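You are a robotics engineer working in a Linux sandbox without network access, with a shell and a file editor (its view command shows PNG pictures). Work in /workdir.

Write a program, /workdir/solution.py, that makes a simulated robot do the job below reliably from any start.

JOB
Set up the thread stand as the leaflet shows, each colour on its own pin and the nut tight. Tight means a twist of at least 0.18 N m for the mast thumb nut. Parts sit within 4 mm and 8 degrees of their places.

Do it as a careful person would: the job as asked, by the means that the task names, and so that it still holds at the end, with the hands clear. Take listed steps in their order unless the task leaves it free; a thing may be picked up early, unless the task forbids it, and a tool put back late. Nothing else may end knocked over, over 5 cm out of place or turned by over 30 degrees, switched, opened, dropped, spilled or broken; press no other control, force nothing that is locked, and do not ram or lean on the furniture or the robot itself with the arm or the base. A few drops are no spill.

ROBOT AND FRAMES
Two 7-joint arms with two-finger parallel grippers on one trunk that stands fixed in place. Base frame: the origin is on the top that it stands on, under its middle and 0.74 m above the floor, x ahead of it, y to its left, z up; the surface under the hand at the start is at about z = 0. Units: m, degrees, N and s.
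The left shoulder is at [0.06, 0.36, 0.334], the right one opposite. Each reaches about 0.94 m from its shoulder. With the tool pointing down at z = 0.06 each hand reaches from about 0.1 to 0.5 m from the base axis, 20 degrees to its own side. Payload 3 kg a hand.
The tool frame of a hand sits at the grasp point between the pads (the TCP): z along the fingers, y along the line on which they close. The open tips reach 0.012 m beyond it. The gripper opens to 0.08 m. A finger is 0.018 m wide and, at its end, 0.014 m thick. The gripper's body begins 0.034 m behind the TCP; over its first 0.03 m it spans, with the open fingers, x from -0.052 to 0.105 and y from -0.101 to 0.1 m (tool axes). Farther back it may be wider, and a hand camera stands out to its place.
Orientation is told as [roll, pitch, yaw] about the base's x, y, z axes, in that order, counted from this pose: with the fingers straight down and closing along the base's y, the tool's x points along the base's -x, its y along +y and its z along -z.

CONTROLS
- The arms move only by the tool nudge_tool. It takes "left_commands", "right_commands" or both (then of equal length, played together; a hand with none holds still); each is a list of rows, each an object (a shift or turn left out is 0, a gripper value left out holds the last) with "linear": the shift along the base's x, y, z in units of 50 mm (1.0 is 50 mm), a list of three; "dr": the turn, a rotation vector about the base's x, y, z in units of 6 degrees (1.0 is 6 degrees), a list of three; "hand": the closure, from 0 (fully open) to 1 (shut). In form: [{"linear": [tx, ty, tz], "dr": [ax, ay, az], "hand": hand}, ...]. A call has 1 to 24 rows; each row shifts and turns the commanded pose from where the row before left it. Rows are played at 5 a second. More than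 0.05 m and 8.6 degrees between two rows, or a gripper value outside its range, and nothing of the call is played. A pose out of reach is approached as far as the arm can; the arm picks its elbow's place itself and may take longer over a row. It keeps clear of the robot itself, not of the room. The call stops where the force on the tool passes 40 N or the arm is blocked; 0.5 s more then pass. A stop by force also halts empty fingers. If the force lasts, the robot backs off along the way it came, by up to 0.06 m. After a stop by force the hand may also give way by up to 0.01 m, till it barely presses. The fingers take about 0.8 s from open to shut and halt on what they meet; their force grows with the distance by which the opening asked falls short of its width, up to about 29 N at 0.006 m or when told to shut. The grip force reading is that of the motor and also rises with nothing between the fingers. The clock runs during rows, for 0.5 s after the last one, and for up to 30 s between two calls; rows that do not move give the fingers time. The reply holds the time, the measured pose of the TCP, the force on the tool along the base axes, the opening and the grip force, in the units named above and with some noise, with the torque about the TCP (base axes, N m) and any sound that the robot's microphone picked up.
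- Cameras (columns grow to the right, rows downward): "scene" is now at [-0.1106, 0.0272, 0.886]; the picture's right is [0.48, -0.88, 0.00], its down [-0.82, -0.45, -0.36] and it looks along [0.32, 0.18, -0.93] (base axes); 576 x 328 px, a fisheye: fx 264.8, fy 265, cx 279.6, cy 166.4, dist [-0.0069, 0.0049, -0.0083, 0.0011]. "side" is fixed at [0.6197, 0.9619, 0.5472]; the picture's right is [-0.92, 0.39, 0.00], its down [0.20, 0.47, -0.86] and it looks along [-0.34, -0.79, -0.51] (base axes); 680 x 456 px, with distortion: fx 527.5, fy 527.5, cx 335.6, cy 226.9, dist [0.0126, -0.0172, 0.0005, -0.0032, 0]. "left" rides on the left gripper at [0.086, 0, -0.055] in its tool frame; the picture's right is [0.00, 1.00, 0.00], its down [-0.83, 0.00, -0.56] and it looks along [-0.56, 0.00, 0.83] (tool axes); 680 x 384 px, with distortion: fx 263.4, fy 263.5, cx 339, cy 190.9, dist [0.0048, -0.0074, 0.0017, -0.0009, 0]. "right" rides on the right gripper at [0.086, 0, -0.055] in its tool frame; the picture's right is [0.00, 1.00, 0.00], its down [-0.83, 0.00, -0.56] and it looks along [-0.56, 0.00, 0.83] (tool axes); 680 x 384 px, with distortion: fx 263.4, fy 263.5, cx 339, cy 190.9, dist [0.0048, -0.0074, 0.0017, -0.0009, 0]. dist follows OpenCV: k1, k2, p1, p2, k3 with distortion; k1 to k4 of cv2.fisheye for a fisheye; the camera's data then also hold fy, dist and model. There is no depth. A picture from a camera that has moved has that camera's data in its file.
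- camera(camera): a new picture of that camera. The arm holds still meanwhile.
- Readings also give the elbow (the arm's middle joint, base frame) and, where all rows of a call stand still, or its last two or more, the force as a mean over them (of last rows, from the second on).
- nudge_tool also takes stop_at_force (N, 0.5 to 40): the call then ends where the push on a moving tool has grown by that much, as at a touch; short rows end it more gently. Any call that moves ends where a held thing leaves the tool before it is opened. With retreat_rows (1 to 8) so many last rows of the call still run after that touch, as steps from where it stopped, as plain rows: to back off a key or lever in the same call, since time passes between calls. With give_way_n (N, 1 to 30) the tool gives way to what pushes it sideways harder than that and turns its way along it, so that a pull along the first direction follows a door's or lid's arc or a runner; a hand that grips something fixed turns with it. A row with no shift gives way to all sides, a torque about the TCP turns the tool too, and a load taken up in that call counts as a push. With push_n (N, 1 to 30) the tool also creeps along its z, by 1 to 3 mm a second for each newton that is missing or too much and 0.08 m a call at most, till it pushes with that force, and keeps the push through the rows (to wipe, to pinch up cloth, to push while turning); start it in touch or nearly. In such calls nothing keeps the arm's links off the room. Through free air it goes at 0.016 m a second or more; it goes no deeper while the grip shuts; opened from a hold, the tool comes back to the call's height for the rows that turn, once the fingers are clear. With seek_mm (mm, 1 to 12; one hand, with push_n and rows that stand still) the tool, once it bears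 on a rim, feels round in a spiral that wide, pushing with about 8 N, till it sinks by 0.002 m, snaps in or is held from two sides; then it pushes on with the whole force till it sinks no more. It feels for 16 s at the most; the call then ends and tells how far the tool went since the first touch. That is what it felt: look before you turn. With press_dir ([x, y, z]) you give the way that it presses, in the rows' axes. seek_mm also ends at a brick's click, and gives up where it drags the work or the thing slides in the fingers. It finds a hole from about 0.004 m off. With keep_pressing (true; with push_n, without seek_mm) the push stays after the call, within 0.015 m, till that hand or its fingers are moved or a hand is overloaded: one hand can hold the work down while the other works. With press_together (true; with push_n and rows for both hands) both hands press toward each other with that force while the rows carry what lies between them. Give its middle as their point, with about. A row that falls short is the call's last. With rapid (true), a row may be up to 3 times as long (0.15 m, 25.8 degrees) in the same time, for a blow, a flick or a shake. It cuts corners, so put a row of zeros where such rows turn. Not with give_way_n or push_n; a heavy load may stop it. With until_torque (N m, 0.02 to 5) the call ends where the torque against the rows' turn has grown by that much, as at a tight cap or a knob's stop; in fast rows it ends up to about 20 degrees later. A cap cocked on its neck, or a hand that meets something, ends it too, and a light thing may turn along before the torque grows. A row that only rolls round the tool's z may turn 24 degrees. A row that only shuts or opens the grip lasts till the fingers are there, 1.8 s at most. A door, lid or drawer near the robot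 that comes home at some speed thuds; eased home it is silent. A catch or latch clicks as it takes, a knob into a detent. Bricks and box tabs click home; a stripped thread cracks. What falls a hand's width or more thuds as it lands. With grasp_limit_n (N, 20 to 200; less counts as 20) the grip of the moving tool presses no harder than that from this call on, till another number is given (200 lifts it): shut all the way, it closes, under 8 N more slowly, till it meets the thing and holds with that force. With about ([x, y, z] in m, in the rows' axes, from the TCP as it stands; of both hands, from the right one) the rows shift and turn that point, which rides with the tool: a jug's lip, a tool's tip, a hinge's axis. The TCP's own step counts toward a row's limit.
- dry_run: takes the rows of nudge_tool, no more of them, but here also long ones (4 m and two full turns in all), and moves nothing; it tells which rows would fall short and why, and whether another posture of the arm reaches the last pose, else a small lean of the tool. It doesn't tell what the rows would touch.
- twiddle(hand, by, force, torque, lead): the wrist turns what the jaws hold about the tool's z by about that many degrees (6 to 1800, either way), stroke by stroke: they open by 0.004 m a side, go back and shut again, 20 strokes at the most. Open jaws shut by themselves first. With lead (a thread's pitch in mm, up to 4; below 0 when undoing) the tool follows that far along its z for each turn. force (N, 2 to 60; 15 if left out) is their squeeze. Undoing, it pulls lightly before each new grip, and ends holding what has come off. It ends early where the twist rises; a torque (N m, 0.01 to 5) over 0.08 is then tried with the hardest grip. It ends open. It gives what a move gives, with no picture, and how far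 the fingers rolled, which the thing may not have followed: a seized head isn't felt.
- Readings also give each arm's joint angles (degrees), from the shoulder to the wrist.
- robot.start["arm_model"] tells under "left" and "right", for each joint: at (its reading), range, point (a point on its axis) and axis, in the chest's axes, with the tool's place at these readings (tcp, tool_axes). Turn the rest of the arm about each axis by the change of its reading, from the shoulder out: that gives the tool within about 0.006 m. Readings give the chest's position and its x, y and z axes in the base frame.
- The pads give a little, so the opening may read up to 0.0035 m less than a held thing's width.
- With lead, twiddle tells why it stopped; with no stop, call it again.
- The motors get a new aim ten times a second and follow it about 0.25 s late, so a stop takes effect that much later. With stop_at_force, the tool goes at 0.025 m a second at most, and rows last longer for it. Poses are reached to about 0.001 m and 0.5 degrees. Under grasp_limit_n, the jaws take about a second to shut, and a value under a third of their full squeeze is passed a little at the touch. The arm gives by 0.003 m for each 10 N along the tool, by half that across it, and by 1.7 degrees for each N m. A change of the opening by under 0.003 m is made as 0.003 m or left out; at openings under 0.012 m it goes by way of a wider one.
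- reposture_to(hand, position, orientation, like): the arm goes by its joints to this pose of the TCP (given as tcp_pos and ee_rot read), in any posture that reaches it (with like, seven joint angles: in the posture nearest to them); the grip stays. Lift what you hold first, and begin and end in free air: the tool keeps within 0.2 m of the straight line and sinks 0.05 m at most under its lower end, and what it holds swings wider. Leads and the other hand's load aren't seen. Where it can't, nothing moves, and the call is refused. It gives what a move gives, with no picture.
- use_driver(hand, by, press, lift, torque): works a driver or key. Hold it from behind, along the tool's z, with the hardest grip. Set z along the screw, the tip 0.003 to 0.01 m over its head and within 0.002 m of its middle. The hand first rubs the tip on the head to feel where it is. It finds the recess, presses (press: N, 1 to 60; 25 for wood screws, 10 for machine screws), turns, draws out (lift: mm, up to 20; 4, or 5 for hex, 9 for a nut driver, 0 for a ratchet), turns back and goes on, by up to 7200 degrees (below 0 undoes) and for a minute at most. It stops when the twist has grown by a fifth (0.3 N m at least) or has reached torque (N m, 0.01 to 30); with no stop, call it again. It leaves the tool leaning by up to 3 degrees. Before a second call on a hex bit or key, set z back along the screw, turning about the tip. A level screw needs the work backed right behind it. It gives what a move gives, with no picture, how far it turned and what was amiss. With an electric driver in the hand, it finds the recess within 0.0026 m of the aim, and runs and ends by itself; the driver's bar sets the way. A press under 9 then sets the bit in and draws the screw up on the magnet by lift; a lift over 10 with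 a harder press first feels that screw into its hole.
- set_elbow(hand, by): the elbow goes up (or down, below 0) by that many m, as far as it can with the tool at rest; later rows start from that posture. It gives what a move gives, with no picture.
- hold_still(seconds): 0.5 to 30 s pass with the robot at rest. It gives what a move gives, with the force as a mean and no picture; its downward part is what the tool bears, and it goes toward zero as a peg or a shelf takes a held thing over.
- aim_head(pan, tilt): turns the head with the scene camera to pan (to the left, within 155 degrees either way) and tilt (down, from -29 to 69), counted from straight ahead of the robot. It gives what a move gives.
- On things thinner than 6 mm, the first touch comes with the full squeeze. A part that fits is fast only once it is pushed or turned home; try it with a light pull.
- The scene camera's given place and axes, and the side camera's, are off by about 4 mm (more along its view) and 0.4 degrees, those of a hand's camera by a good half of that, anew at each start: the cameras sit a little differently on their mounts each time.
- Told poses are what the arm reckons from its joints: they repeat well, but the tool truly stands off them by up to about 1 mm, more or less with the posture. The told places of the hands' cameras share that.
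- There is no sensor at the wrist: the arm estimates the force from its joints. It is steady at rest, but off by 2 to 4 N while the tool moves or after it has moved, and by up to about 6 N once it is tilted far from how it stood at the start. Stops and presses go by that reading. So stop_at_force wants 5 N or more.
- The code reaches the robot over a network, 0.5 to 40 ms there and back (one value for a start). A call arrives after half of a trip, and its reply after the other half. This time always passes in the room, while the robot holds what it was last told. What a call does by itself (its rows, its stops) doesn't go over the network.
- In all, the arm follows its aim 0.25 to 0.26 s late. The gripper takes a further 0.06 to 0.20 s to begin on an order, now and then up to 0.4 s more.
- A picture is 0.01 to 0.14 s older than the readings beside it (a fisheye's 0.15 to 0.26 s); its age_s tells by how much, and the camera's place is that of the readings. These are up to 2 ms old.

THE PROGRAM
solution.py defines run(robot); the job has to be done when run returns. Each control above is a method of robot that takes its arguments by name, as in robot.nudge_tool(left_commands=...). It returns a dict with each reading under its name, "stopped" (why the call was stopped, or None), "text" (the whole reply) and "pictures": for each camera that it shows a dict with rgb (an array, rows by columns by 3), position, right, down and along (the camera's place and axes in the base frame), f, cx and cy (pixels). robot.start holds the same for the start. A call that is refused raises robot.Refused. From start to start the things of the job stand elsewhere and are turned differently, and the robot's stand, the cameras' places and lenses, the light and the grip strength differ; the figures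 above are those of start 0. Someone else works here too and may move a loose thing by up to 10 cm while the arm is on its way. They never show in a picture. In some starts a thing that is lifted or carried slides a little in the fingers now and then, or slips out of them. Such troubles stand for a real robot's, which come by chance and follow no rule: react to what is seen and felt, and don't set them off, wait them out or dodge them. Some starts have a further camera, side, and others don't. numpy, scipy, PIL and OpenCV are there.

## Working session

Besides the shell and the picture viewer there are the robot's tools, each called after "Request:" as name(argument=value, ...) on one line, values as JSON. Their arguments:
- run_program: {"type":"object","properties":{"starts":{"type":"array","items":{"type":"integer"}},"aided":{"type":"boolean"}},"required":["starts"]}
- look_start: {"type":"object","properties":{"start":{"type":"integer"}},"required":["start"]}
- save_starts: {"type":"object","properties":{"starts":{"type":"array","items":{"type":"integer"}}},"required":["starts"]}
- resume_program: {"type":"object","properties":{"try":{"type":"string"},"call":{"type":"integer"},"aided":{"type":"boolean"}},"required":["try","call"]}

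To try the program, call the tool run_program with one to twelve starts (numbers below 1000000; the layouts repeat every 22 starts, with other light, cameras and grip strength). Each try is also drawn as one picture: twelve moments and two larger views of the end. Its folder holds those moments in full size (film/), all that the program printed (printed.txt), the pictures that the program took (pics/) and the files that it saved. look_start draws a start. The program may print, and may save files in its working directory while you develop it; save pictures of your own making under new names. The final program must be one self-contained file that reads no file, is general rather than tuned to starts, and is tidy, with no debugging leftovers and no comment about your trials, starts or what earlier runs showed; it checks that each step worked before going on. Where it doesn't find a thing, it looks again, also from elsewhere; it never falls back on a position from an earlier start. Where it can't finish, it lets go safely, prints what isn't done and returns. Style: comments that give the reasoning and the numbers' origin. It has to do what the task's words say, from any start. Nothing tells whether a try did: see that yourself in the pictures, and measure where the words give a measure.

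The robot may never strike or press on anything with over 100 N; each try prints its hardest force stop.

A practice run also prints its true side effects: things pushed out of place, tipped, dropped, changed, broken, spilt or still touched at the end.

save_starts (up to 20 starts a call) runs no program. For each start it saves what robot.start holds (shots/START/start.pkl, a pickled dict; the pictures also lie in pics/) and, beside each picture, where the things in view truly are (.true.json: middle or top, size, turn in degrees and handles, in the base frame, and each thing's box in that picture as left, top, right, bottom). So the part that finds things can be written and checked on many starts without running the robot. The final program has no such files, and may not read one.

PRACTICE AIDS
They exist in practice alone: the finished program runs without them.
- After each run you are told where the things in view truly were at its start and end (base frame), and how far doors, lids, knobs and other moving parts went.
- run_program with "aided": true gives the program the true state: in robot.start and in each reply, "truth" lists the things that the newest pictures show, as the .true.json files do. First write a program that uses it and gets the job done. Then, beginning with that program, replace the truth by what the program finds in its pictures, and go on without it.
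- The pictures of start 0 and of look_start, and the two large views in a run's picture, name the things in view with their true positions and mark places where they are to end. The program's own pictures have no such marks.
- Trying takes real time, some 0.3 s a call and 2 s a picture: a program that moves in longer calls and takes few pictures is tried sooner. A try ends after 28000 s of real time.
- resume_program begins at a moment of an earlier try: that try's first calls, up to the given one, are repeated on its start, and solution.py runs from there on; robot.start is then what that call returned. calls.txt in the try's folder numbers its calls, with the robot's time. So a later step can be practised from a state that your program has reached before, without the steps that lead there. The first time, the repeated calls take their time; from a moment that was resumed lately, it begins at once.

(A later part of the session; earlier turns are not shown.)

```bash
cd /workdir/dev; cat tools.py offl.py key.sh; cat dbg.py; cat src/7_grips.py
```

```text
import pickle,sys,time
sys.path.insert(0,'/workdir/dev');sys.path.insert(0,'/workdir')
from lib import *
from mont import mont
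np.set_printoptions(precision=1,suppress=True,linewidth=170)
MOUNT=pose([.086,0,-.055],turn(turn_of(np.c_[[0,1,0],[-.83,0,-.56],[-.56,0,.83]])))
def view(run,name,cam,gap=.08):
    p=pickle.load(open(f'/workdir/runs/{run}/{name}.pkl','rb'))[0]
    told=pose(p['position'],turn(turn_of(np.c_[p['right'],p['down'],p['along']])))
    return View(p,cam,told@inverse(MOUNT),gap)
def P(shape,x,y,z=0,yaw=0): return Part(shape,pose(np.array([x,y,z])*MM,about_z(yaw*DEG)))
def desc(p): return f"{p.shape.name} {(p.pose[:3,3]*1e3)} tilt {tilt(p.pose)/DEG:.1f} yaw {heading(p.pose)/DEG:.1f}"
def overlay(v,parts,others=(),size=330,crop=True):
    uvs=[];cols=[]
    for p in parts:
        pts,n,off,cl,sh=matches(p,v,2,in_the_way(p,v,list(others)+list(parts)))
        if len(pts): uvs.append(v.pixels(carry(inverse(v.pose),pts)));cols+= [(0,255,0) if c>.5 and abs(o)<.8 else (0,0,255) for o,c in zip(off,cl)]
    uv=np.concatenate(uvs) if uvs else np.zeros((0,2))
    if crop and len(uv):
        c=(uv.min(0)+uv.max(0))/2; sc=size/((uv.max(0)-uv.min(0)).max()*1.15+10); sz=(size,size)
    else: c=np.array([340,192]);sc=1;sz=(680,384)
    A=np.array([[-sc,0,sz[0]/2+sc*c[0]],[0,-sc,sz[1]/2+sc*c[1]]])
    im=cv2.warpAffine(np.clip(v.image,0,255).astype(np.uint8)[...,::-1].copy(),A,sz,flags=cv2.INTER_CUBIC)
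    for a,col in zip(uv@A[:,:2].T+A[:,2],cols): cv2.circle(im,tuple(np.round(a*16).astype(int)),16 if crop else 8,col,-1,cv2.LINE_AA,4)
    return im
def save(ims,cols,labels=None): mont(ims,cols,'/workdir/pics/m.png',labels)
import glob,re
SH={s.name:s for s in (BASE,MAST,ARM,PAD,HOLDER,CONE,SPACER,NUT)}
class Run:
    """Looks of a try made with dbg.py: r=Run('016_start4'); v,parts,load,L=r[19]"""
    def __init__(s,name):
        s.dir=glob.glob(f'/workdir/runs/{name}*')[0];s.L={};f=open(s.dir+'/looks.pkl','rb')
        try:
            while True: l=pickle.load(f);s.L[l['n']]=l
        except EOFError: pass
        s.files=sorted((p for p in glob.glob(s.dir+'/pics/*.png') if not p.split('/')[-1].startswith('000')),key=lambda p:int(p.split('/')[-1].split('_')[0]));s.cams={h:Camera() for h in HANDS}
    def __getitem__(s,n):
        l=s.L[n];cam=s.cams[l['hand']];cam.offset=l['offset'].copy();cam.gains=l['gains']
        v=View(dict(l['pic'],rgb=cv2.imread(s.files[n-1])[...,::-1].copy()),cam,l['tool'],l['gap']);v.n=n
        parts=[Part(SH[a],p) for a,p,_ in l['parts']];load=next((p for p,x in zip(parts,l['parts']) if x[2]),None)
        return v,parts,load,l
def world_of(r,n):
    """World as it was at look n of a Run."""
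    s=int(r.dir.split('start')[-1]);w=World(pickle.load(open(f'/workdir/shots/{s%22}/start.pkl','rb')))
    first=next(k for k in sorted(r.L) if any(a=='mast' for a,_,_ in r.L[k]['parts']))
    w.furnish([Part(MAST,p) for a,p,_ in r.L[first]['parts'] if a=='mast'][0]);w.parts=r[n][1];return w
def calibrated(r,ns):
    vs=[r[n][0] for n in ns]
    for h in HANDS: r.cams[h].offset=[l for l in r.L.values() if l['hand']==h][-1]['offset'].copy()
    return vs
def job_at(r,n):
    """A Job without a robot, as it was at look n; parts within 8 mm of a seat count as seated."""
    j=Job.__new__(Job);j.world=world_of(r,n);j.steps=leaflet();j.seats=[a for b in j.steps for a in b];j.cameras=r.cams
    j.load=next((p for p,x in zip(j.world.parts,r.L[n]['parts']) if x[2]),None)
    for s in j.seats:
        if j.known(s.carrier):
            s.part=next((p for p in j.known(s.shape) if p is not j.load and np.linalg.norm((p.pose-j.place_of(s))[:3,3])<.008),None)
    return j

def heading(frame): return np.arctan2(frame[1, 0], frame[0, 0])
from tools import *
def offline(name,n):
    r=Run(name)
    j=job_at(r,n);j.hand='left';j.tried=Counter()
    j.parked={}
    for h in HANDS:
        side=1 if h=='left' else -1
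        arm=j.world.arms[h]
        q,_=arm.postures_for(pose([.46,side*.64,.28],TOOL_DOWN)[None])
        j.parked[h]=q[np.argmin(arm.strain(q))]
    j.posture=lambda hand:j.parked[hand]
    return r,j
def postures(r):
    f=open(r.dir+'/postures.pkl','rb');P_=[]
    try:
        while True: P_.append(pickle.load(f))
    except EOFError: pass
    return P_

eul=lambda T:Rotation.from_matrix(T[:3,:3]@TOOL_DOWN).as_euler('xyz',degrees=True).round()
def show(j,pl):
    if not pl: return None
    P=Planner(j.world,pl.hand,j.parked[other_hand(pl.hand)],pl.part);st=P.stances(pl.takes,hand_points(.069)[::5],0)
    out=[pl.hand,desc(pl.part),round(pl.cost,1),pl.seat.name if pl.seat else np.array(pl.goals[0])[:3,3]*1e3,'brush',j.world.brush]
    for s in st[:3]:
        k=pl.takes[s[1]];q,_=P.arm.solve(s[2][None],k.tool,rounds=12)
        out+=['\n    ',eul(k.tool),k.slant,k.tool[:3,3]*1e3,np.degrees(q[0]).round(),(j.world.self_room(pl.hand,q,P.idle)[:,0]*1e3).round()]
    return ' '.join(map(str,out))
def repark(j):
    for h in HANDS:
        side=1 if h=='left' else -1
        tools=[pose([x,side*y,z],TOOL_DOWN) for x,y in BERTHS for z in (.28,.32)];cloud=hand_points(.08)
        free=np.flatnonzero(room_left(carry(np.array(tools),cloud),np.r_[j.world.obstacles(),LOOSE[None]])>ROOMY)
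        o=[Option(.4*k,tools[i],UP) for k,i in enumerate(free)]
        st=Planner(j.world,h,j.parked[other_hand(h)]).stances(o,cloud,0);j.parked[h]=st[0][2]
        print('park',h,o[st[0][1]].tool[:3,3]*1e3,np.degrees(st[0][2]).round())
#!/bin/bash
# key.sh RUN [from to] : key lines of a log;  ALL=1 for every line
f=$(ls -d /workdir/runs/$1* | head -1)/log.txt
awk -v a=${2:-0} -v b=${3:-99999} '{t=$0; sub(/^\[ */,"",t); t=t+0; if(t>=a&&t<=b) print}' $f | { if [ -n "$ALL" ]; then cat; else grep -v "\]   \|TRACK\|LOAD\|THREAD True\|SITS True\|SURVEY\|CAL"; fi; } | sed 's/  */ /g' | cut -c1-${W:-190}


# ======== DEBUG ========
import pickle, time, builtins, traceback
np.set_printoptions(precision=1, suppress=True, linewidth=200)
_J = []
def heading(frame): return np.arctan2(frame[1, 0], frame[0, 0])
def _t(): return f"[{_J[0].readings['time_s']:6.1f} {time.process_time():4.0f} c{_N[0]} p{_N[1]}]"
_N = [0, 0]
def print(*a): builtins.print(_t(), *a, flush=True)
def _log(*a):
    with open('log.txt', 'a') as f: builtins.print(_t(), *a, file=f)
_p = print
def print(*a): _p(*a); _log('>>>', *a)
def _d(p): return f"{p.shape.name} {p.pose[:3,3]*1e3} tilt {tilt(p.pose)/DEG:.1f} yaw {heading(p.pose)/DEG:.1f} s{p.score:.2f}"
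def _rooms(s, qs): return ((s.world.self_room(s.hand, qs, s.posture(other_hand(s.hand))).min(axis=1)+s.world.margins-MARGINS)*1e3).round()
def _keep(s, q, what):
    with open('postures.pkl', 'ab') as f: pickle.dump((s.hand, q, s.posture(other_hand(s.hand)), s.gap, what), f)
_call = Rig.call
def call(s, control, **k):
    t = s.readings['time_s']; q = s.posture(s.hand); _N[0] += 1
    try: r = _call(s, control, **k)
    except Mishap as e:
        like = np.radians(k['like']) * s.world.arms[s.hand].signs if 'like' in k else q
        _log('REFUSED', control, s.hand, str(e)[25:], np.array(k.get('position', [0]))*1e3, 'q', np.degrees(like).round(), 'rooms', _rooms(s, strides(q, like, .2))); _keep(s, like, 'refused'); raise
    x = ''
    if control == 'reposture_to':
        like = np.radians(k['like']) * s.world.arms[s.hand].signs
        x = f"dq {np.degrees(like-q).round()} err {np.degrees(abs(like-s.posture(s.hand)).max()):.1f} rooms {_rooms(s, strides(q, like, .2))}"
    else: x = ' '.join(f'{a}={b}' for a, b in k.items() if 'commands' not in a)
    R = s.readings; _keep(s, s.posture(s.hand), 'ok')
    if 'short' in R['text'] or 'reach' in R['text']: _log('SHORT', 'q', np.degrees(s.posture(s.hand)).round(), _rooms(s, s.posture(s.hand)[None]), [l for l in R['text'].split('\n') if 'short' in l or 'reach' in l]); _keep(s, s.posture(s.hand), 'short')
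    _log(f"  {control[:5]} {s.hand[0]} {R['time_s']-t:.1f}s {s.tool[:3,3]*1e3} {np.array(R[s.hand+'_ee_rot'])} F{np.array(R[s.hand+'_ft_force'])} gap {s.gap*1e3:.1f} {x}", (r or '')[:200 if control == 'twiddle' else 70], *re.findall(r'heard.*', R['text']))
    return r
Rig.call = call
_look = Rig.look
def look(s):
    rep = s.robot.camera(camera=s.hand); _N[1] += 1; _N[0] += 1
    pic = rep['pictures'][s.hand]
    v = View(pic, s.cameras[s.hand], s.tool, s.gap); v.n = _N[1]
    with open('looks.pkl', 'ab') as f:
        pickle.dump(dict(n=_N[1], hand=s.hand, tool=s.tool, gap=s.gap, offset=v.camera.offset, gains=v.camera.gains, pic={a: b for a, b in pic.items() if a != 'rgb'},
                     parts=[(p.shape.name, p.pose, p is s.load) for p in s.world.parts], hold=s.hold, truth=rep.get('truth')), f)
    _log('  look', _N[1]); s._truth = rep.get('truth')
    return v
Rig.look = look
def _err(s, p):
    ts = [t for t in (s._truth or []) if p.shape.name.split()[-1] == t['name'].split()[-1]]
    if not ts: return ''
    m = p.middle if p.shape is not BASE else p.pose[:3, 3] + UP * .045
    t = min(ts, key=lambda t: np.linalg.norm(m - t['centre']))
    return f"ERR {(m - t['centre'])*1e3} tt {t['tilt']} ty {t['yaw']}"
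def _wrap(cls, name, after):
    old = getattr(cls, name)
    def new(s, *a, **k):
        r = old(s, *a, **k); after(s, r, *a); return r
    setattr(cls, name, new)
_wrap(Watch, 'survey', lambda s, r: [_log('SURVEY', _d(p), np.median(p.tints, axis=0)*100 if p.tints else '') for p in s.world.parts] and print('survey', len(s.world.parts), 'parts'))
_wrap(Watch, 'calibrate', lambda s, r, *a: _log('CAL', *[(c.offset[:3]*1e3, c.offset[3:]/DEG*10) for c in s.cameras.values()], _d(s.known(BASE)[0]), _err(s, s.known(BASE)[0])))
_wrap(Watch, 'track', lambda s, r, seat, v: _log('TRACK', [x.n for x in v], _d(s.known(BASE)[0]), _err(s, s.known(BASE)[0]), '|', _d(s.known(MAST)[0]) + _err(s, s.known(MAST)[0]) if seat.carrier is MAST else ''))
_wrap(Watch, 'look_at_load', lambda s, r: _log('LOAD', r.n, f'{s.load.score:.2f}', 'hold', s.hold[:3,3]*1e3, turn_of(s.hold[:3,:3].T @ s._h0[:3,:3])/DEG, 'moved', (inverse(s.hold)[:3,3]-inverse(s._h0)[:3,3])*1e3, _err(s, s.load)))
_wrap(Watch, 'sits', lambda s, r, seat, v: _log('SITS', r, [x.n for x in v], _d(seat.part), 'off', (inverse(s.place_of(seat)) @ _F[0])[:3,3]*1e3, _err(s, seat.part)))
_wrap(Job, 'choose', lambda s, r, seats: _log('PLAN', r.hand, _d(r.part), '->', r.seat.name if r.seat else 'STAGE', f'cost {r.cost:.1f}'))
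_wrap(Job, 'thread', lambda s, r, seat, *a: _log('THREAD', r, f'height {s.height_over(seat)*1e3:.1f} entry {seat.entry*1e3:.0f}'))
def _took(s, r, plan): s._h0 = s.hold; _log('TOOK', _d(s.load), f'gap {s.gap*1e3:.1f} lean {180-tilt(s.hold)/DEG:.0f}')
_wrap(Job, 'take', _took)
_watch = Watch.watch
def watch(s, v):
    b = [(p, p.pose) for p in s.world.parts]; _watch(s, v)
    for p, T in b:
        if distance(p.pose, T) > 1e-4 and p is not s.load: _log('MOVED', _d(p), f'by {distance(p.pose, T)*1e3:.0f}')
Watch.watch = watch
_F = [None]; _bf = best_fit
def best_fit(part, *a, **k):
    r = _bf(part, *a, **k); _F[0] = part.pose; return r
_init = Rig.__init__
def init(s, robot): _init(s, robot); _J[:] = [s]
Rig.__init__ = init
_run = run
def run(robot):
    try: _run(robot)
    except Exception: print(traceback.format_exc())
    print('END')
_wrap(Watch, 'find_mast', lambda s, r, v: _log('MAST', [(_d(m), _err(s, m)) for m in s.known(MAST)]))
# ----------------------------------------------------------- grips and seats

# Where the fingers take a part: (height of the TCP on its axis, width there, cost), in mm.
# Deep grips come first, since they leave room for a part to slide.
GRIPS = {PAD: [(14, 58, 0)], HOLDER: [(37, 36, 0), (46, 34, 1.5), (52, 33, 3)],
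         CONE: [(92, 49, 0), (117, 29, 1), (70, 54, 1.5)], MAST: [(191, 10, 0), (150, 14, 1)],
         ARM: [(8, 20, 0), (12, 20, 3.5)], SPACER: [(14.5, 24, 0)], NUT: [(15.5, 25, 0)]}
LYING_GRIPS = {HOLDER: [(28, 38, 0)], MAST: [(160, 14, 0), (135, 14, 1)], SPACER: [(9, 24, 0)], NUT: [(11.5, 25, 0)]}
UPTURNED_GRIPS = {HOLDER: [(14, 39, 0)], CONE: [(20, 60, 0)], NUT: [(0.5, 25, 0)]}
SPINS = {MAST: 4, ARM: 2}  # a square part is taken across its flats; a round one from any side
LEANS = (0, 10, -10, 20, -20, 26, -26, 32, -32, 45, -45, 60, -60, 75, -75, 90, -90, 110, -110, 135, -135)
TIPS = {shape: (0, 10, -10, 20, -20) for shape in (HOLDER, SPACER, NUT)}  # these topple only beyond 40 degrees


class Seat:
    """Where a part belongs, in the frame of what carries it (mm).

    entry is the height over the seat at which the part meets its pin or hole, and drop
    how far it may slide by itself if the hand can't follow. play is the miss that still enters.
    """

    def __init__(self, name, shape, carrier, place, entry, drop, play, degrees=0):
        self.name, self.shape, self.carrier, self.part = name, shape, carrier, None
        self.local = pose(np.array(place) * MM, about_z(degrees * DEG))
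        self.entry, self.drop, self.play = np.array([entry, drop, play]) * MM


def leaflet():
    """The seats in the leaflet's steps. Seen from the FRONT label, the cones are black and white
    in front and green and khaki behind; the lower arm serves black and khaki."""
    pins = {'black': (-1, 1), 'white': (-1, -1), 'green': (1, 1), 'khaki': (1, -1)}
    pins = {colour: np.array(side) * PIN_PITCH for colour, side in pins.items()}
    on_pad = PLATE_TOP + 10
    return [
        [Seat(f'pad for {colour}', PAD, BASE, [*pin, PLATE_TOP], PIN_TOP - PLATE_TOP, 48, 2.5)
         for colour, pin in pins.items()],
        [Seat(f'holder for {colour}', HOLDER, BASE, [*pin, on_pad], PIN_TOP - on_pad, 12, 1.8)
         for colour, pin in pins.items()],
        [Seat('mast', MAST, BASE, [0, 0, PLATE_TOP], 46 - PLATE_TOP, 0, 2.5, degrees=45)],
        [Seat(f'{colour} cone', CONE, BASE, [*pin, on_pad], PIN_TOP - on_pad, 0, 5) for colour, pin in pins.items()],
        [Seat('lower guide arm', ARM, MAST, [0, 0, 176], 44, 12, 2.5, degrees=90)],
        [Seat('spacer', SPACER, MAST, [0, 0, 182], 38, 6, 2.5)],
        [Seat('upper guide arm', ARM, MAST, [0, 0, 200], 20, 0, 2.5)],
        [Seat('nut', NUT, MAST, [0, 0, 206], 14, 0, 1.4)]]


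def spins(count):
    return [pose(axes=about_z(2 * np.pi * index / count)) for index in range(count)]


def upturned(part):
    return part.shape in UPTURNED_GRIPS and tilt(part.pose) > 150 * DEG


def grips(part):
    """For each grip: its cost, the tool's pose in the part's frame, the part's width there,
    and the tool poses that take the part so."""
    upright = tilt(part.pose) < 40 * DEG
    table = (GRIPS if upright else UPTURNED_GRIPS if upturned(part) else LYING_GRIPS).get(part.shape, GRIPS[part.shape])
    blind = part.shape is ARM  # a camera that leans down to a guide arm sees nothing beyond it
    holds = [(cost + abs(abs(lean) - (0 if upright else 45)) / 15 + 1.5 * (blind and lean < 0),
              pose(UP * height * MM, about_y(lean * DEG) @ TOOL_DOWN), width * MM)
             for height, width, cost in table for lean in LEANS if abs(lean) <= 60 or not upright]
    if part.shape is PAD and upright:  # a grip 4 mm short of the middle spares some reach; much more would squeeze the pad out
        holds += [(cost + 3, shifted(hold, [-np.sign(hold[0, 2]) * 4 * MM, 0, 0]), width)
                  for cost, hold, width in holds if 0.4 < abs(hold[0, 2]) < 0.8]
    return [(cost, hold, width, [part.pose @ spin @ hold for spin in spins(SPINS.get(part.shape, 36))])
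            for cost, hold, width in sorted(holds, key=lambda grip: grip[0])]


def any_grips(world, part):
    """The same for a part that is only to be moved, however it lies: by its sides or by its ends,
    askew, away from its middle, and with one end of the palm raised. Of these many, a sample of
    the plainer ones that leave the hand room is returned."""
    long_way = np.eye(3)[0 if part.shape is ARM else 2]
    axis, reach = part.pose[:3, :3] @ long_way, np.ptp(part.shape.bulk @ long_way) / 2 - 0.012
    offsets = np.linspace(-reach, reach, 7 if reach > 0.03 else 3) if reach > 0.01 else [0]
    quarters = range(0, 360, 180 if reach > 0.02 else 90)  # the jaws span only a short part from end to end
    lean, roll, askew, quarter, back, offset = np.array(list(product(
        LEANS[:11], (0, 14, -14, 26, -26), (0, 12, -12, 24, -24), quarters, (0, 5 * MM, 9 * MM), offsets))).T
    yaw = np.arctan2(axis[1], axis[0]) + (quarter + askew) * DEG
    tools = np.tile(np.eye(4), (len(yaw), 1, 1))
    tools[:, :3, :3] = Rotation.from_euler('ZXY', np.c_[yaw, roll * DEG, lean * DEG]).as_matrix() @ TOOL_DOWN
    tools[:, :3, 3] = part.middle + offset[:, None] * axis - back[:, None] * tools[:, :3, 2]
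    costs = abs(lean) / 15 + abs(roll) / 14 + abs(askew) / 10 + back / (5 * MM) + abs(offset) / 0.03
    costs[(quarter % 180 > 0) & (offset != 0)] = np.inf
    order = np.argsort(costs + 2 * np.random.default_rng().random(len(costs)))[:np.isfinite(costs).sum()]
    holds, solids, outline = [], world.obstacles(part), hand_points(0.04)[::9]
    for batch in np.array_split(order, len(order) // 200 + 1):
        for index in batch[room_left(carry(tools[batch], outline), np.r_[solids, world.floors]) > -6 * MM]:
            hold = inverse(part.pose) @ tools[index]
            bulk = carry(inverse(hold), part.shape.bulk)
            width = np.ptp(bulk[abs(bulk[:, 0]) < abs(bulk[:, 0]).min() + 0.02, 1])
            if width < 0.066 and pick_options(world, part, [tools[index]], width):
                holds.append((costs[index], hold, width, [tools[index]]))
        if len(holds) > 150:
            break
    return sorted(holds, key=lambda grip: grip[0])


def centred(shape, hold):
    """The hold after the jaws have shut: they draw the part to their middle."""
    if abs(hold[2, 1]) > 0.5:  # held by its ends
        return shifted(hold, UP * (shape.height / 2 - hold[2, 3]))
    return shifted(hold, -hold[:3, 1] * (hold[:2, 1] @ hold[:2, 3]))


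def standing_poses(spot):
    return [pose(spot) @ spin for spin in spins(12)]


def lying_poses(world, part, spot):
    """The part at the spot as it lies now, facing any way in which it has room."""
    lying = shifted(part.pose, -np.r_[part.middle[:2], lowest(part)])
    frames = np.array(standing_poses(spot)) @ lying
    return frames[room_left(carry(frames, part.shape.bulk), world.obstacles(part)) > 0.01]


def opening(width):
    return min(0.08, width + 0.011)


def usable(tool):
    """The fingers point downward, and close about level."""
    return tool[2, 2] < -np.cos(70 * DEG) and abs(tool[2, 1]) < np.sin(28 * DEG)


def hand_options(world, tools, gap, solids, rise_by=0.0, floor=0.0, most_lift=6 * MM, aslant=False):
    """Those tool poses that leave the hand room, down to them from straight above or, if that is
    allowed, along the fingers. A pose is raised as far as the table asks, and by up to rise_by
    for other things."""
    cloud, options = hand_points(gap), []
    for tool in filter(usable, tools):
        points = carry(tool, cloud)
        lift = max(0, 2 * MM - min(room_left(points[None], world.floors)[0], points[:, 2].min() - floor))
        if lift > most_lift + rise_by:
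            continue
        cost, rise = np.inf, 0
        for extra in np.arange(lift, max(lift, rise_by) + MM / 2, 2 * MM):
            if extra / (30 * MM) > cost:
                break
            room = room_left((points + UP * extra)[None], solids)[0]
            if room > SNUG:
                cost, rise = min((cost, rise), (3 * ramp(room, 7 * MM, SNUG) + extra / (30 * MM), extra))
        cost += 2.5 * inside(points[::8], world.cloths).any()
        shares = (0, 0.4, 1) if aslant and tool[2, 2] > -np.cos(8 * DEG) else (0,)
        for share in shares if cost < np.inf else ():
            slant = UP + share * (tool[:3, 2] / tool[2, 2] - UP)
            room = room_left(points + UP * rise + np.array([0.015, 0.04, 0.08])[:, None, None] * slant, solids).min()
            if room > SNUG:
                options.append(Option(cost + share + 2 * ramp(room, 12 * MM, SNUG) + lift / (3 * MM),
                                      shifted(tool, UP * rise), slant))
    return options


def pick_options(world, part, tools, width):
    on_slats = part.shape is ARM and lowest(part) > SLAT_TOP - 3 * MM
    lying_mast = part.shape is MAST and tilt(part.pose) > 40 * DEG  # the fingertips' corners will do for it
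    return hand_options(world, tools, opening(width), world.obstacles(), floor=max(0, lowest(part) - 7 * MM * on_slats),
                        most_lift=(12 if lying_mast else 6) * MM, aslant=part.shape is not MAST or lying_mast)


def place_options(world, part, goals, hold, width, drop, tips=(0,)):
    """Tool poses that put the part, held so, at one of the goal poses; or tipped by one of some
    angles, from which it falls square by itself."""
    options, solids = [], world.obstacles(part)
    for tip in tips:
        tipped = pose(axes=turn(hold[:3, 1] * tip * DEG))
        tipped = shifted(tipped, -UP * carry(tipped, part.shape.bulk)[:, 2].min() * (tip != 0))
        found = hand_options(world, [goal @ tipped @ hold for goal in goals], opening(width), solids, rise_by=drop)
        options += [option._replace(cost=option.cost + abs(tip) / 8) for option in found]
    return options
```

```bash
cd /workdir/dev; ./key.sh 053_start24 | tail -40; echo ------; ./key.sh 053_start22 | tail -60
```

```text
[ 121.5 33 c94 p28] FIND ['pad [ 337.9 -244.3 8.9] tilt 0.0 yaw -0.1 s0.97', 'pad [ 220.7 -389.9 8. ] tilt 0.0 yaw 0.1 s0.97', 'pad [ 231.1 -302.1 8.7] tilt 0.0 yaw 0.0 s0.97', 'pad [ 251.9 
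[ 121.5 43 c94 p28] FIND ['nut [ 324.6 -349.3 8. ] tilt 0.0 yaw -0.1 s0.89']
[ 121.5 47 c94 p28] FIND ['spacer [ 316.8 -413.5 8.1] tilt 0.0 yaw 0.0 s0.90']
[ 121.5 47 c94 p28] >>> survey 18 parts
[ 121.5 62 c94 p28] PLAN left pad [ 251.9 -213.3 9.2] tilt 0.0 yaw -0.1 s0.97 -> pad for black cost 4.4
[ 175.6 62 c104 p30] TOOK pad [ 252. -213. 145.5] tilt 0.0 yaw -0.2 s0.96 gap 47.5 lean 0
[ 199.9 72 c119 p33] PLAN left pad [ 337.9 -244.3 8.9] tilt 0.0 yaw -0.1 s0.97 -> pad for white cost 4.8
[ 233.9 73 c129 p35] TOOK pad [ 337.5 -243.8 144.9] tilt 0.0 yaw -0.3 s0.94 gap 47.7 lean 0
[ 239.7 73 c134 p36] >>> LETGO pad rel base [-29. -58. 150.]
[ 247.0 73 c138 p36] >>> It may have fallen into place: the pad has slipped out of the fingers.
[ 248.1 73 c140 p37] SITS False [37] pad [ 297.1 -110.5 23.2] tilt 0.0 yaw 0.1 s0.07 off [ 0.6 -1.7 6.7] ERR [-70.9 3.5 9.2] tt 180 ty 173.0
[ 255.3 73 c145 p39] SITS False [37, 38, 39] pad [ 297.3 -107.2 85.3] tilt 0.6 yaw -0.1 s0.14 off [ 0.8 1.6 69.5] ERR [-70.8 6.8 71.3] tt 180 ty 173.0
[ 255.3 73 c145 p39] >>> Once more: the pad for white is not home.
[ 273.8 74 c159 p42] FIND ['pad [ 220.7 -389.9 8. ] tilt 0.0 yaw 0.1 s0.97', 'pad [ 231.1 -302.1 8.7] tilt 0.0 yaw 0.0 s0.97', 'pad [ 366.7 -114.1 14.3] tilt 0.0 yaw -0.1 s0.96']
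[ 273.8 86 c159 p42] >>> Once more: no way is found to take a pad.
[ 296.5 86 c168 p45] FIND ['pad [ 220.7 -389.9 8. ] tilt 0.0 yaw 0.1 s0.97', 'pad [ 231.1 -302.1 8.7] tilt 0.0 yaw 0.0 s0.97', 'pad [ 367.1 -114.4 13.6] tilt 0.0 yaw 0.1 s0.95']
[ 296.5 100 c168 p45] >>> Once more: no way is found to take a pad.
[ 321.3 101 c177 p48] FIND ['pad [ 220.7 -389.9 8. ] tilt 0.0 yaw 0.1 s0.97', 'pad [ 231.1 -302.1 8.7] tilt 0.0 yaw 0.0 s0.97', 'pad [ 366.9 -114.4 13.8] tilt 0.0 yaw -0.0 s0.94']
[ 321.3 113 c177 p48] >>> Once more: no way is found to take a pad.
[ 344.6 114 c186 p51] FIND ['pad [ 220.7 -389.9 8. ] tilt 0.0 yaw 0.1 s0.97', 'pad [ 231.1 -302.1 8.7] tilt 0.0 yaw 0.0 s0.97', 'pad [ 367. -114.5 13.7] tilt 0.0 yaw 0.0 s0.95']
[ 344.6 127 c186 p51] >>> Once more: no way is found to take a pad.
[ 368.3 127 c195 p54] FIND ['pad [ 220.7 -389.9 8. ] tilt 0.0 yaw 0.1 s0.97', 'pad [ 231.1 -302.1 8.7] tilt 0.0 yaw 0.0 s0.97', 'pad [ 366.8 -114.4 13.8] tilt 0.0 yaw -0.0 s0.99']
[ 368.3 141 c195 p54] >>> Once more: no way is found to take a pad.
[ 392.8 141 c204 p57] FIND ['pad [ 220.7 -389.9 8. ] tilt 0.0 yaw 0.1 s0.97', 'pad [ 231.1 -302.1 8.7] tilt 0.0 yaw 0.0 s0.97', 'pad [ 367.1 -114.4 13.8] tilt 0.0 yaw -0.0 s0.95']
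[ 392.8 154 c204 p57] >>> Once more: no way is found to take a pad.
[ 416.5 155 c213 p60] FIND ['pad [ 220.7 -389.9 8. ] tilt 0.0 yaw 0.1 s0.97', 'pad [ 231.1 -302.1 8.7] tilt 0.0 yaw 0.0 s0.97', 'pad [ 367. -114.6 13.6] tilt 0.0 yaw 0.1 s0.93']
[ 416.5 168 c213 p60] >>> Once more: no way is found to take a pad.
[ 440.1 168 c222 p63] FIND ['pad [ 220.7 -389.9 8. ] tilt 0.0 yaw 0.1 s0.97', 'pad [ 231.1 -302.1 8.7] tilt 0.0 yaw 0.0 s0.97', 'pad [ 367. -114.4 13.7] tilt 0.0 yaw -0.0 s0.94']
[ 440.1 181 c222 p63] >>> Once more: no way is found to take a pad.
[ 463.4 181 c231 p66] FIND ['pad [ 220.7 -389.9 8. ] tilt 0.0 yaw 0.1 s0.97', 'pad [ 231.1 -302.1 8.7] tilt 0.0 yaw 0.0 s0.97', 'pad [ 366.8 -114.3 14.1] tilt 0.0 yaw 0.1 s0.95']
[ 463.4 193 c231 p66] >>> Once more: no way is found to take a pad.
[ 485.9 193 c240 p69] FIND ['pad [ 220.7 -389.9 8. ] tilt 0.0 yaw 0.1 s0.97', 'pad [ 231.1 -302.1 8.7] tilt 0.0 yaw 0.0 s0.97', 'pad [ 366.9 -114.4 13.9] tilt 0.0 yaw 0.1 s0.95']
[ 485.9 205 c240 p69] >>> Once more: no way is found to take a pad.
[ 508.6 206 c249 p72] FIND ['pad [ 220.7 -389.9 8. ] tilt 0.0 yaw 0.1 s0.97', 'pad [ 231.1 -302.1 8.7] tilt 0.0 yaw 0.0 s0.97', 'pad [ 367. -114.4 13.9] tilt 0.0 yaw -0.0 s0.97']
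[ 508.6 218 c249 p72] >>> Once more: no way is found to take a pad.
[ 531.7 219 c258 p75] FIND ['pad [ 220.7 -389.9 8. ] tilt 0.0 yaw 0.1 s0.97', 'pad [ 231.1 -302.1 8.7] tilt 0.0 yaw 0.0 s0.97', 'pad [ 367.1 -114.4 13.5] tilt 0.0 yaw -0.0 s0.96']
[ 531.7 232 c258 p75] >>> Once more: no way is found to take a pad.
[ 531.7 232 c258 p75] >>> Stopping: the tries are used up.
[ 550.4 232 c260 p75] >>> Not done: pad for white, pad for green, pad for khaki, holder for black, holder for white, holder for green, holder for khaki, mast, black cone, white cone, green c
[ 550.4 232 c260 p75] >>> END
------
[1772.8 355 c879 p174] REFUSED reposture_to right it found no way there; nothing moved [160.5 153.1 204.6] q [118. 3. -38. 140. -13. 25. 72.] rooms [208. 8. 161. 27.]
[1802.2 355 c883 p175] >>> Once more: things have changed round a nut.
[1802.2 386 c883 p175] PLAN right nut [252.9 144.6 24.7] tilt 54.4 yaw 2.0 s0.55 -> STAGE cost 14.9
[1837.8 386 c888 p176] >>> Once more: things have changed round a nut.
[1837.8 409 c888 p176] PLAN right nut [241.4 135.9 44.7] tilt 62.8 yaw 1.8 s0.65 -> STAGE cost 9.2
[1872.9 409 c895 p178] MOVED nut [265. 149.3 15. ] tilt 0.0 yaw 0.0 s0.42 by 40
[1872.9 409 c895 p178] >>> Once more: a nut is not where it was.
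[1890.9 427 c910 p181] FIND []
[1943.8 480 c954 p199] FIND ['nut [251.8 149.2 18.9] tilt 93.8 yaw -178.3 s0.64']
[1943.8 483 c954 p199] >>> Once more: no way is found to take a nut.
[1990.5 503 c967 p202] FIND []
[2049.8 566 c1013 p220] FIND ['nut [266.5 136.3 26. ] tilt 102.7 yaw 2.5 s0.64']
[2049.8 571 c1013 p220] PLAN right nut [266.5 136.3 26. ] tilt 102.7 yaw 2.5 s0.64 -> STAGE cost 16.1
[2085.4 571 c1018 p221] >>> Once more: a nut is not where it was.
[2104.5 589 c1032 p224] FIND ['nut [349.4 152.8 222.6] tilt 4.7 yaw -0.1 s0.55']
[2104.5 589 c1032 p224] PLAN left nut [349.4 152.8 222.6] tilt 4.7 yaw -0.1 s0.55 -> nut cost 3.1
[2134.9 590 c1041 p226] TOOK nut [349.4 154. 261.4] tilt 1.4 yaw -0.1 s0.72 gap 25.2 lean 0
[2145.2 591 c1048 p228] >>> Once more: the guide arm is not where it was.
[2152.3 592 c1054 p230] >>> Once more: the guide arm is not where it was.
[2160.8 593 c1059 p232] >>> Once more: the guide arm is not where it was.
[2225.4 636 c1117 p251] PLAN right nut [359.7 -43.1 9. ] tilt 0.0 yaw -149.8 s0.60 -> nut cost 3.7
[2259.6 637 c1121 p252] >>> Once more: a nut is not where it was.
[2271.1 645 c1131 p255] FIND []
[2316.7 681 c1175 p273] FIND ['nut [267.6 136.8 23. ] tilt 98.0 yaw 3.8 s0.69']
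[2316.7 683 c1175 p273] >>> Once more: no way is found to take a nut.
[2353.3 693 c1183 p276] FIND ['nut [255.7 137.1 36. ] tilt 57.7 yaw 1.7 s0.53']
[2353.3 695 c1183 p276] >>> Once more: no way is found to take a nut.
[2371.7 705 c1190 p279] FIND []
[2422.1 756 c1238 p297] FIND ['nut [250.6 164.4 17.5] tilt 81.9 yaw 1.2 s0.59']
[2422.1 758 c1238 p297] >>> Once more: no way is found to take a nut.
[2468.6 770 c1251 p300] FIND []
[2516.9 813 c1294 p318] FIND ['nut [251.7 149.3 18.6] tilt 92.4 yaw -179.2 s0.61']
[2516.9 815 c1294 p318] >>> Once more: no way is found to take a nut.
[2561.6 825 c1307 p321] FIND []
[2607.7 851 c1351 p339] FIND ['nut [277. 153.7 19.1] tilt 96.6 yaw -1.7 s0.67']
[2607.7 853 c1351 p339] >>> Once more: no way is found to take a nut.
[2650.3 864 c1364 p342] FIND []
[2699.7 916 c1408 p360] FIND ['nut [241.9 107. 89. ] tilt 89.5 yaw 1.1 s0.60']
[2699.7 925 c1408 p360] PLAN right nut [241.9 107. 89. ] tilt 89.5 yaw 1.1 s0.60 -> STAGE cost 8.1
[2738.3 925 c1415 p361] >>> Once more: a nut is not where it was.
[2763.2 936 c1433 p364] FIND []
[2813.3 982 c1478 p382] FIND ['nut [276.5 149. 19.1] tilt 94.0 yaw 0.9 s0.63']
[2813.3 983 c1478 p382] >>> Once more: no way is found to take a nut.
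[2859.3 994 c1491 p385] FIND []
[2912.8 1046 c1539 p403] FIND ['nut [267.6 165. 19. ] tilt 99.4 yaw 1.3 s0.58']
[2912.8 1048 c1539 p403] >>> Once more: no way is found to take a nut.
[2958.3 1060 c1552 p406] FIND []
[3007.8 1085 c1595 p424] FIND ['nut [250.6 151.5 20.7] tilt 83.2 yaw 5.4 s0.66']
[3007.8 1093 c1595 p424] PLAN right nut [250.6 151.5 20.7] tilt 83.2 yaw 5.4 s0.66 -> STAGE cost 13.8
[3044.3 1094 c1600 p425] >>> Once more: a nut is not where it was.
[3065.8 1105 c1617 p428] FIND []
[3114.9 1152 c1661 p446] FIND ['nut [254.1 93.7 97.4] tilt 97.8 yaw 0.5 s0.67']
[3114.9 1156 c1661 p446] PLAN right nut [254.1 93.7 97.4] tilt 97.8 yaw 0.5 s0.67 -> STAGE cost 9.1
[3153.0 1156 c1667 p447] >>> Once more: a nut is not where it was.
[3173.2 1167 c1683 p450] FIND []
[3226.0 1223 c1730 p468] FIND ['nut [250.8 138.1 17.7] tilt 82.8 yaw -0.8 s0.61']
[3226.0 1225 c1730 p468] >>> Once more: no way is found to take a nut.
[3226.0 1225 c1730 p468] >>> Stopping: the tries are used up.
[3260.6 1225 c1733 p468] >>> Not done: nut, tightening the nut.
[3260.6 1225 c1733 p468] >>> END
```

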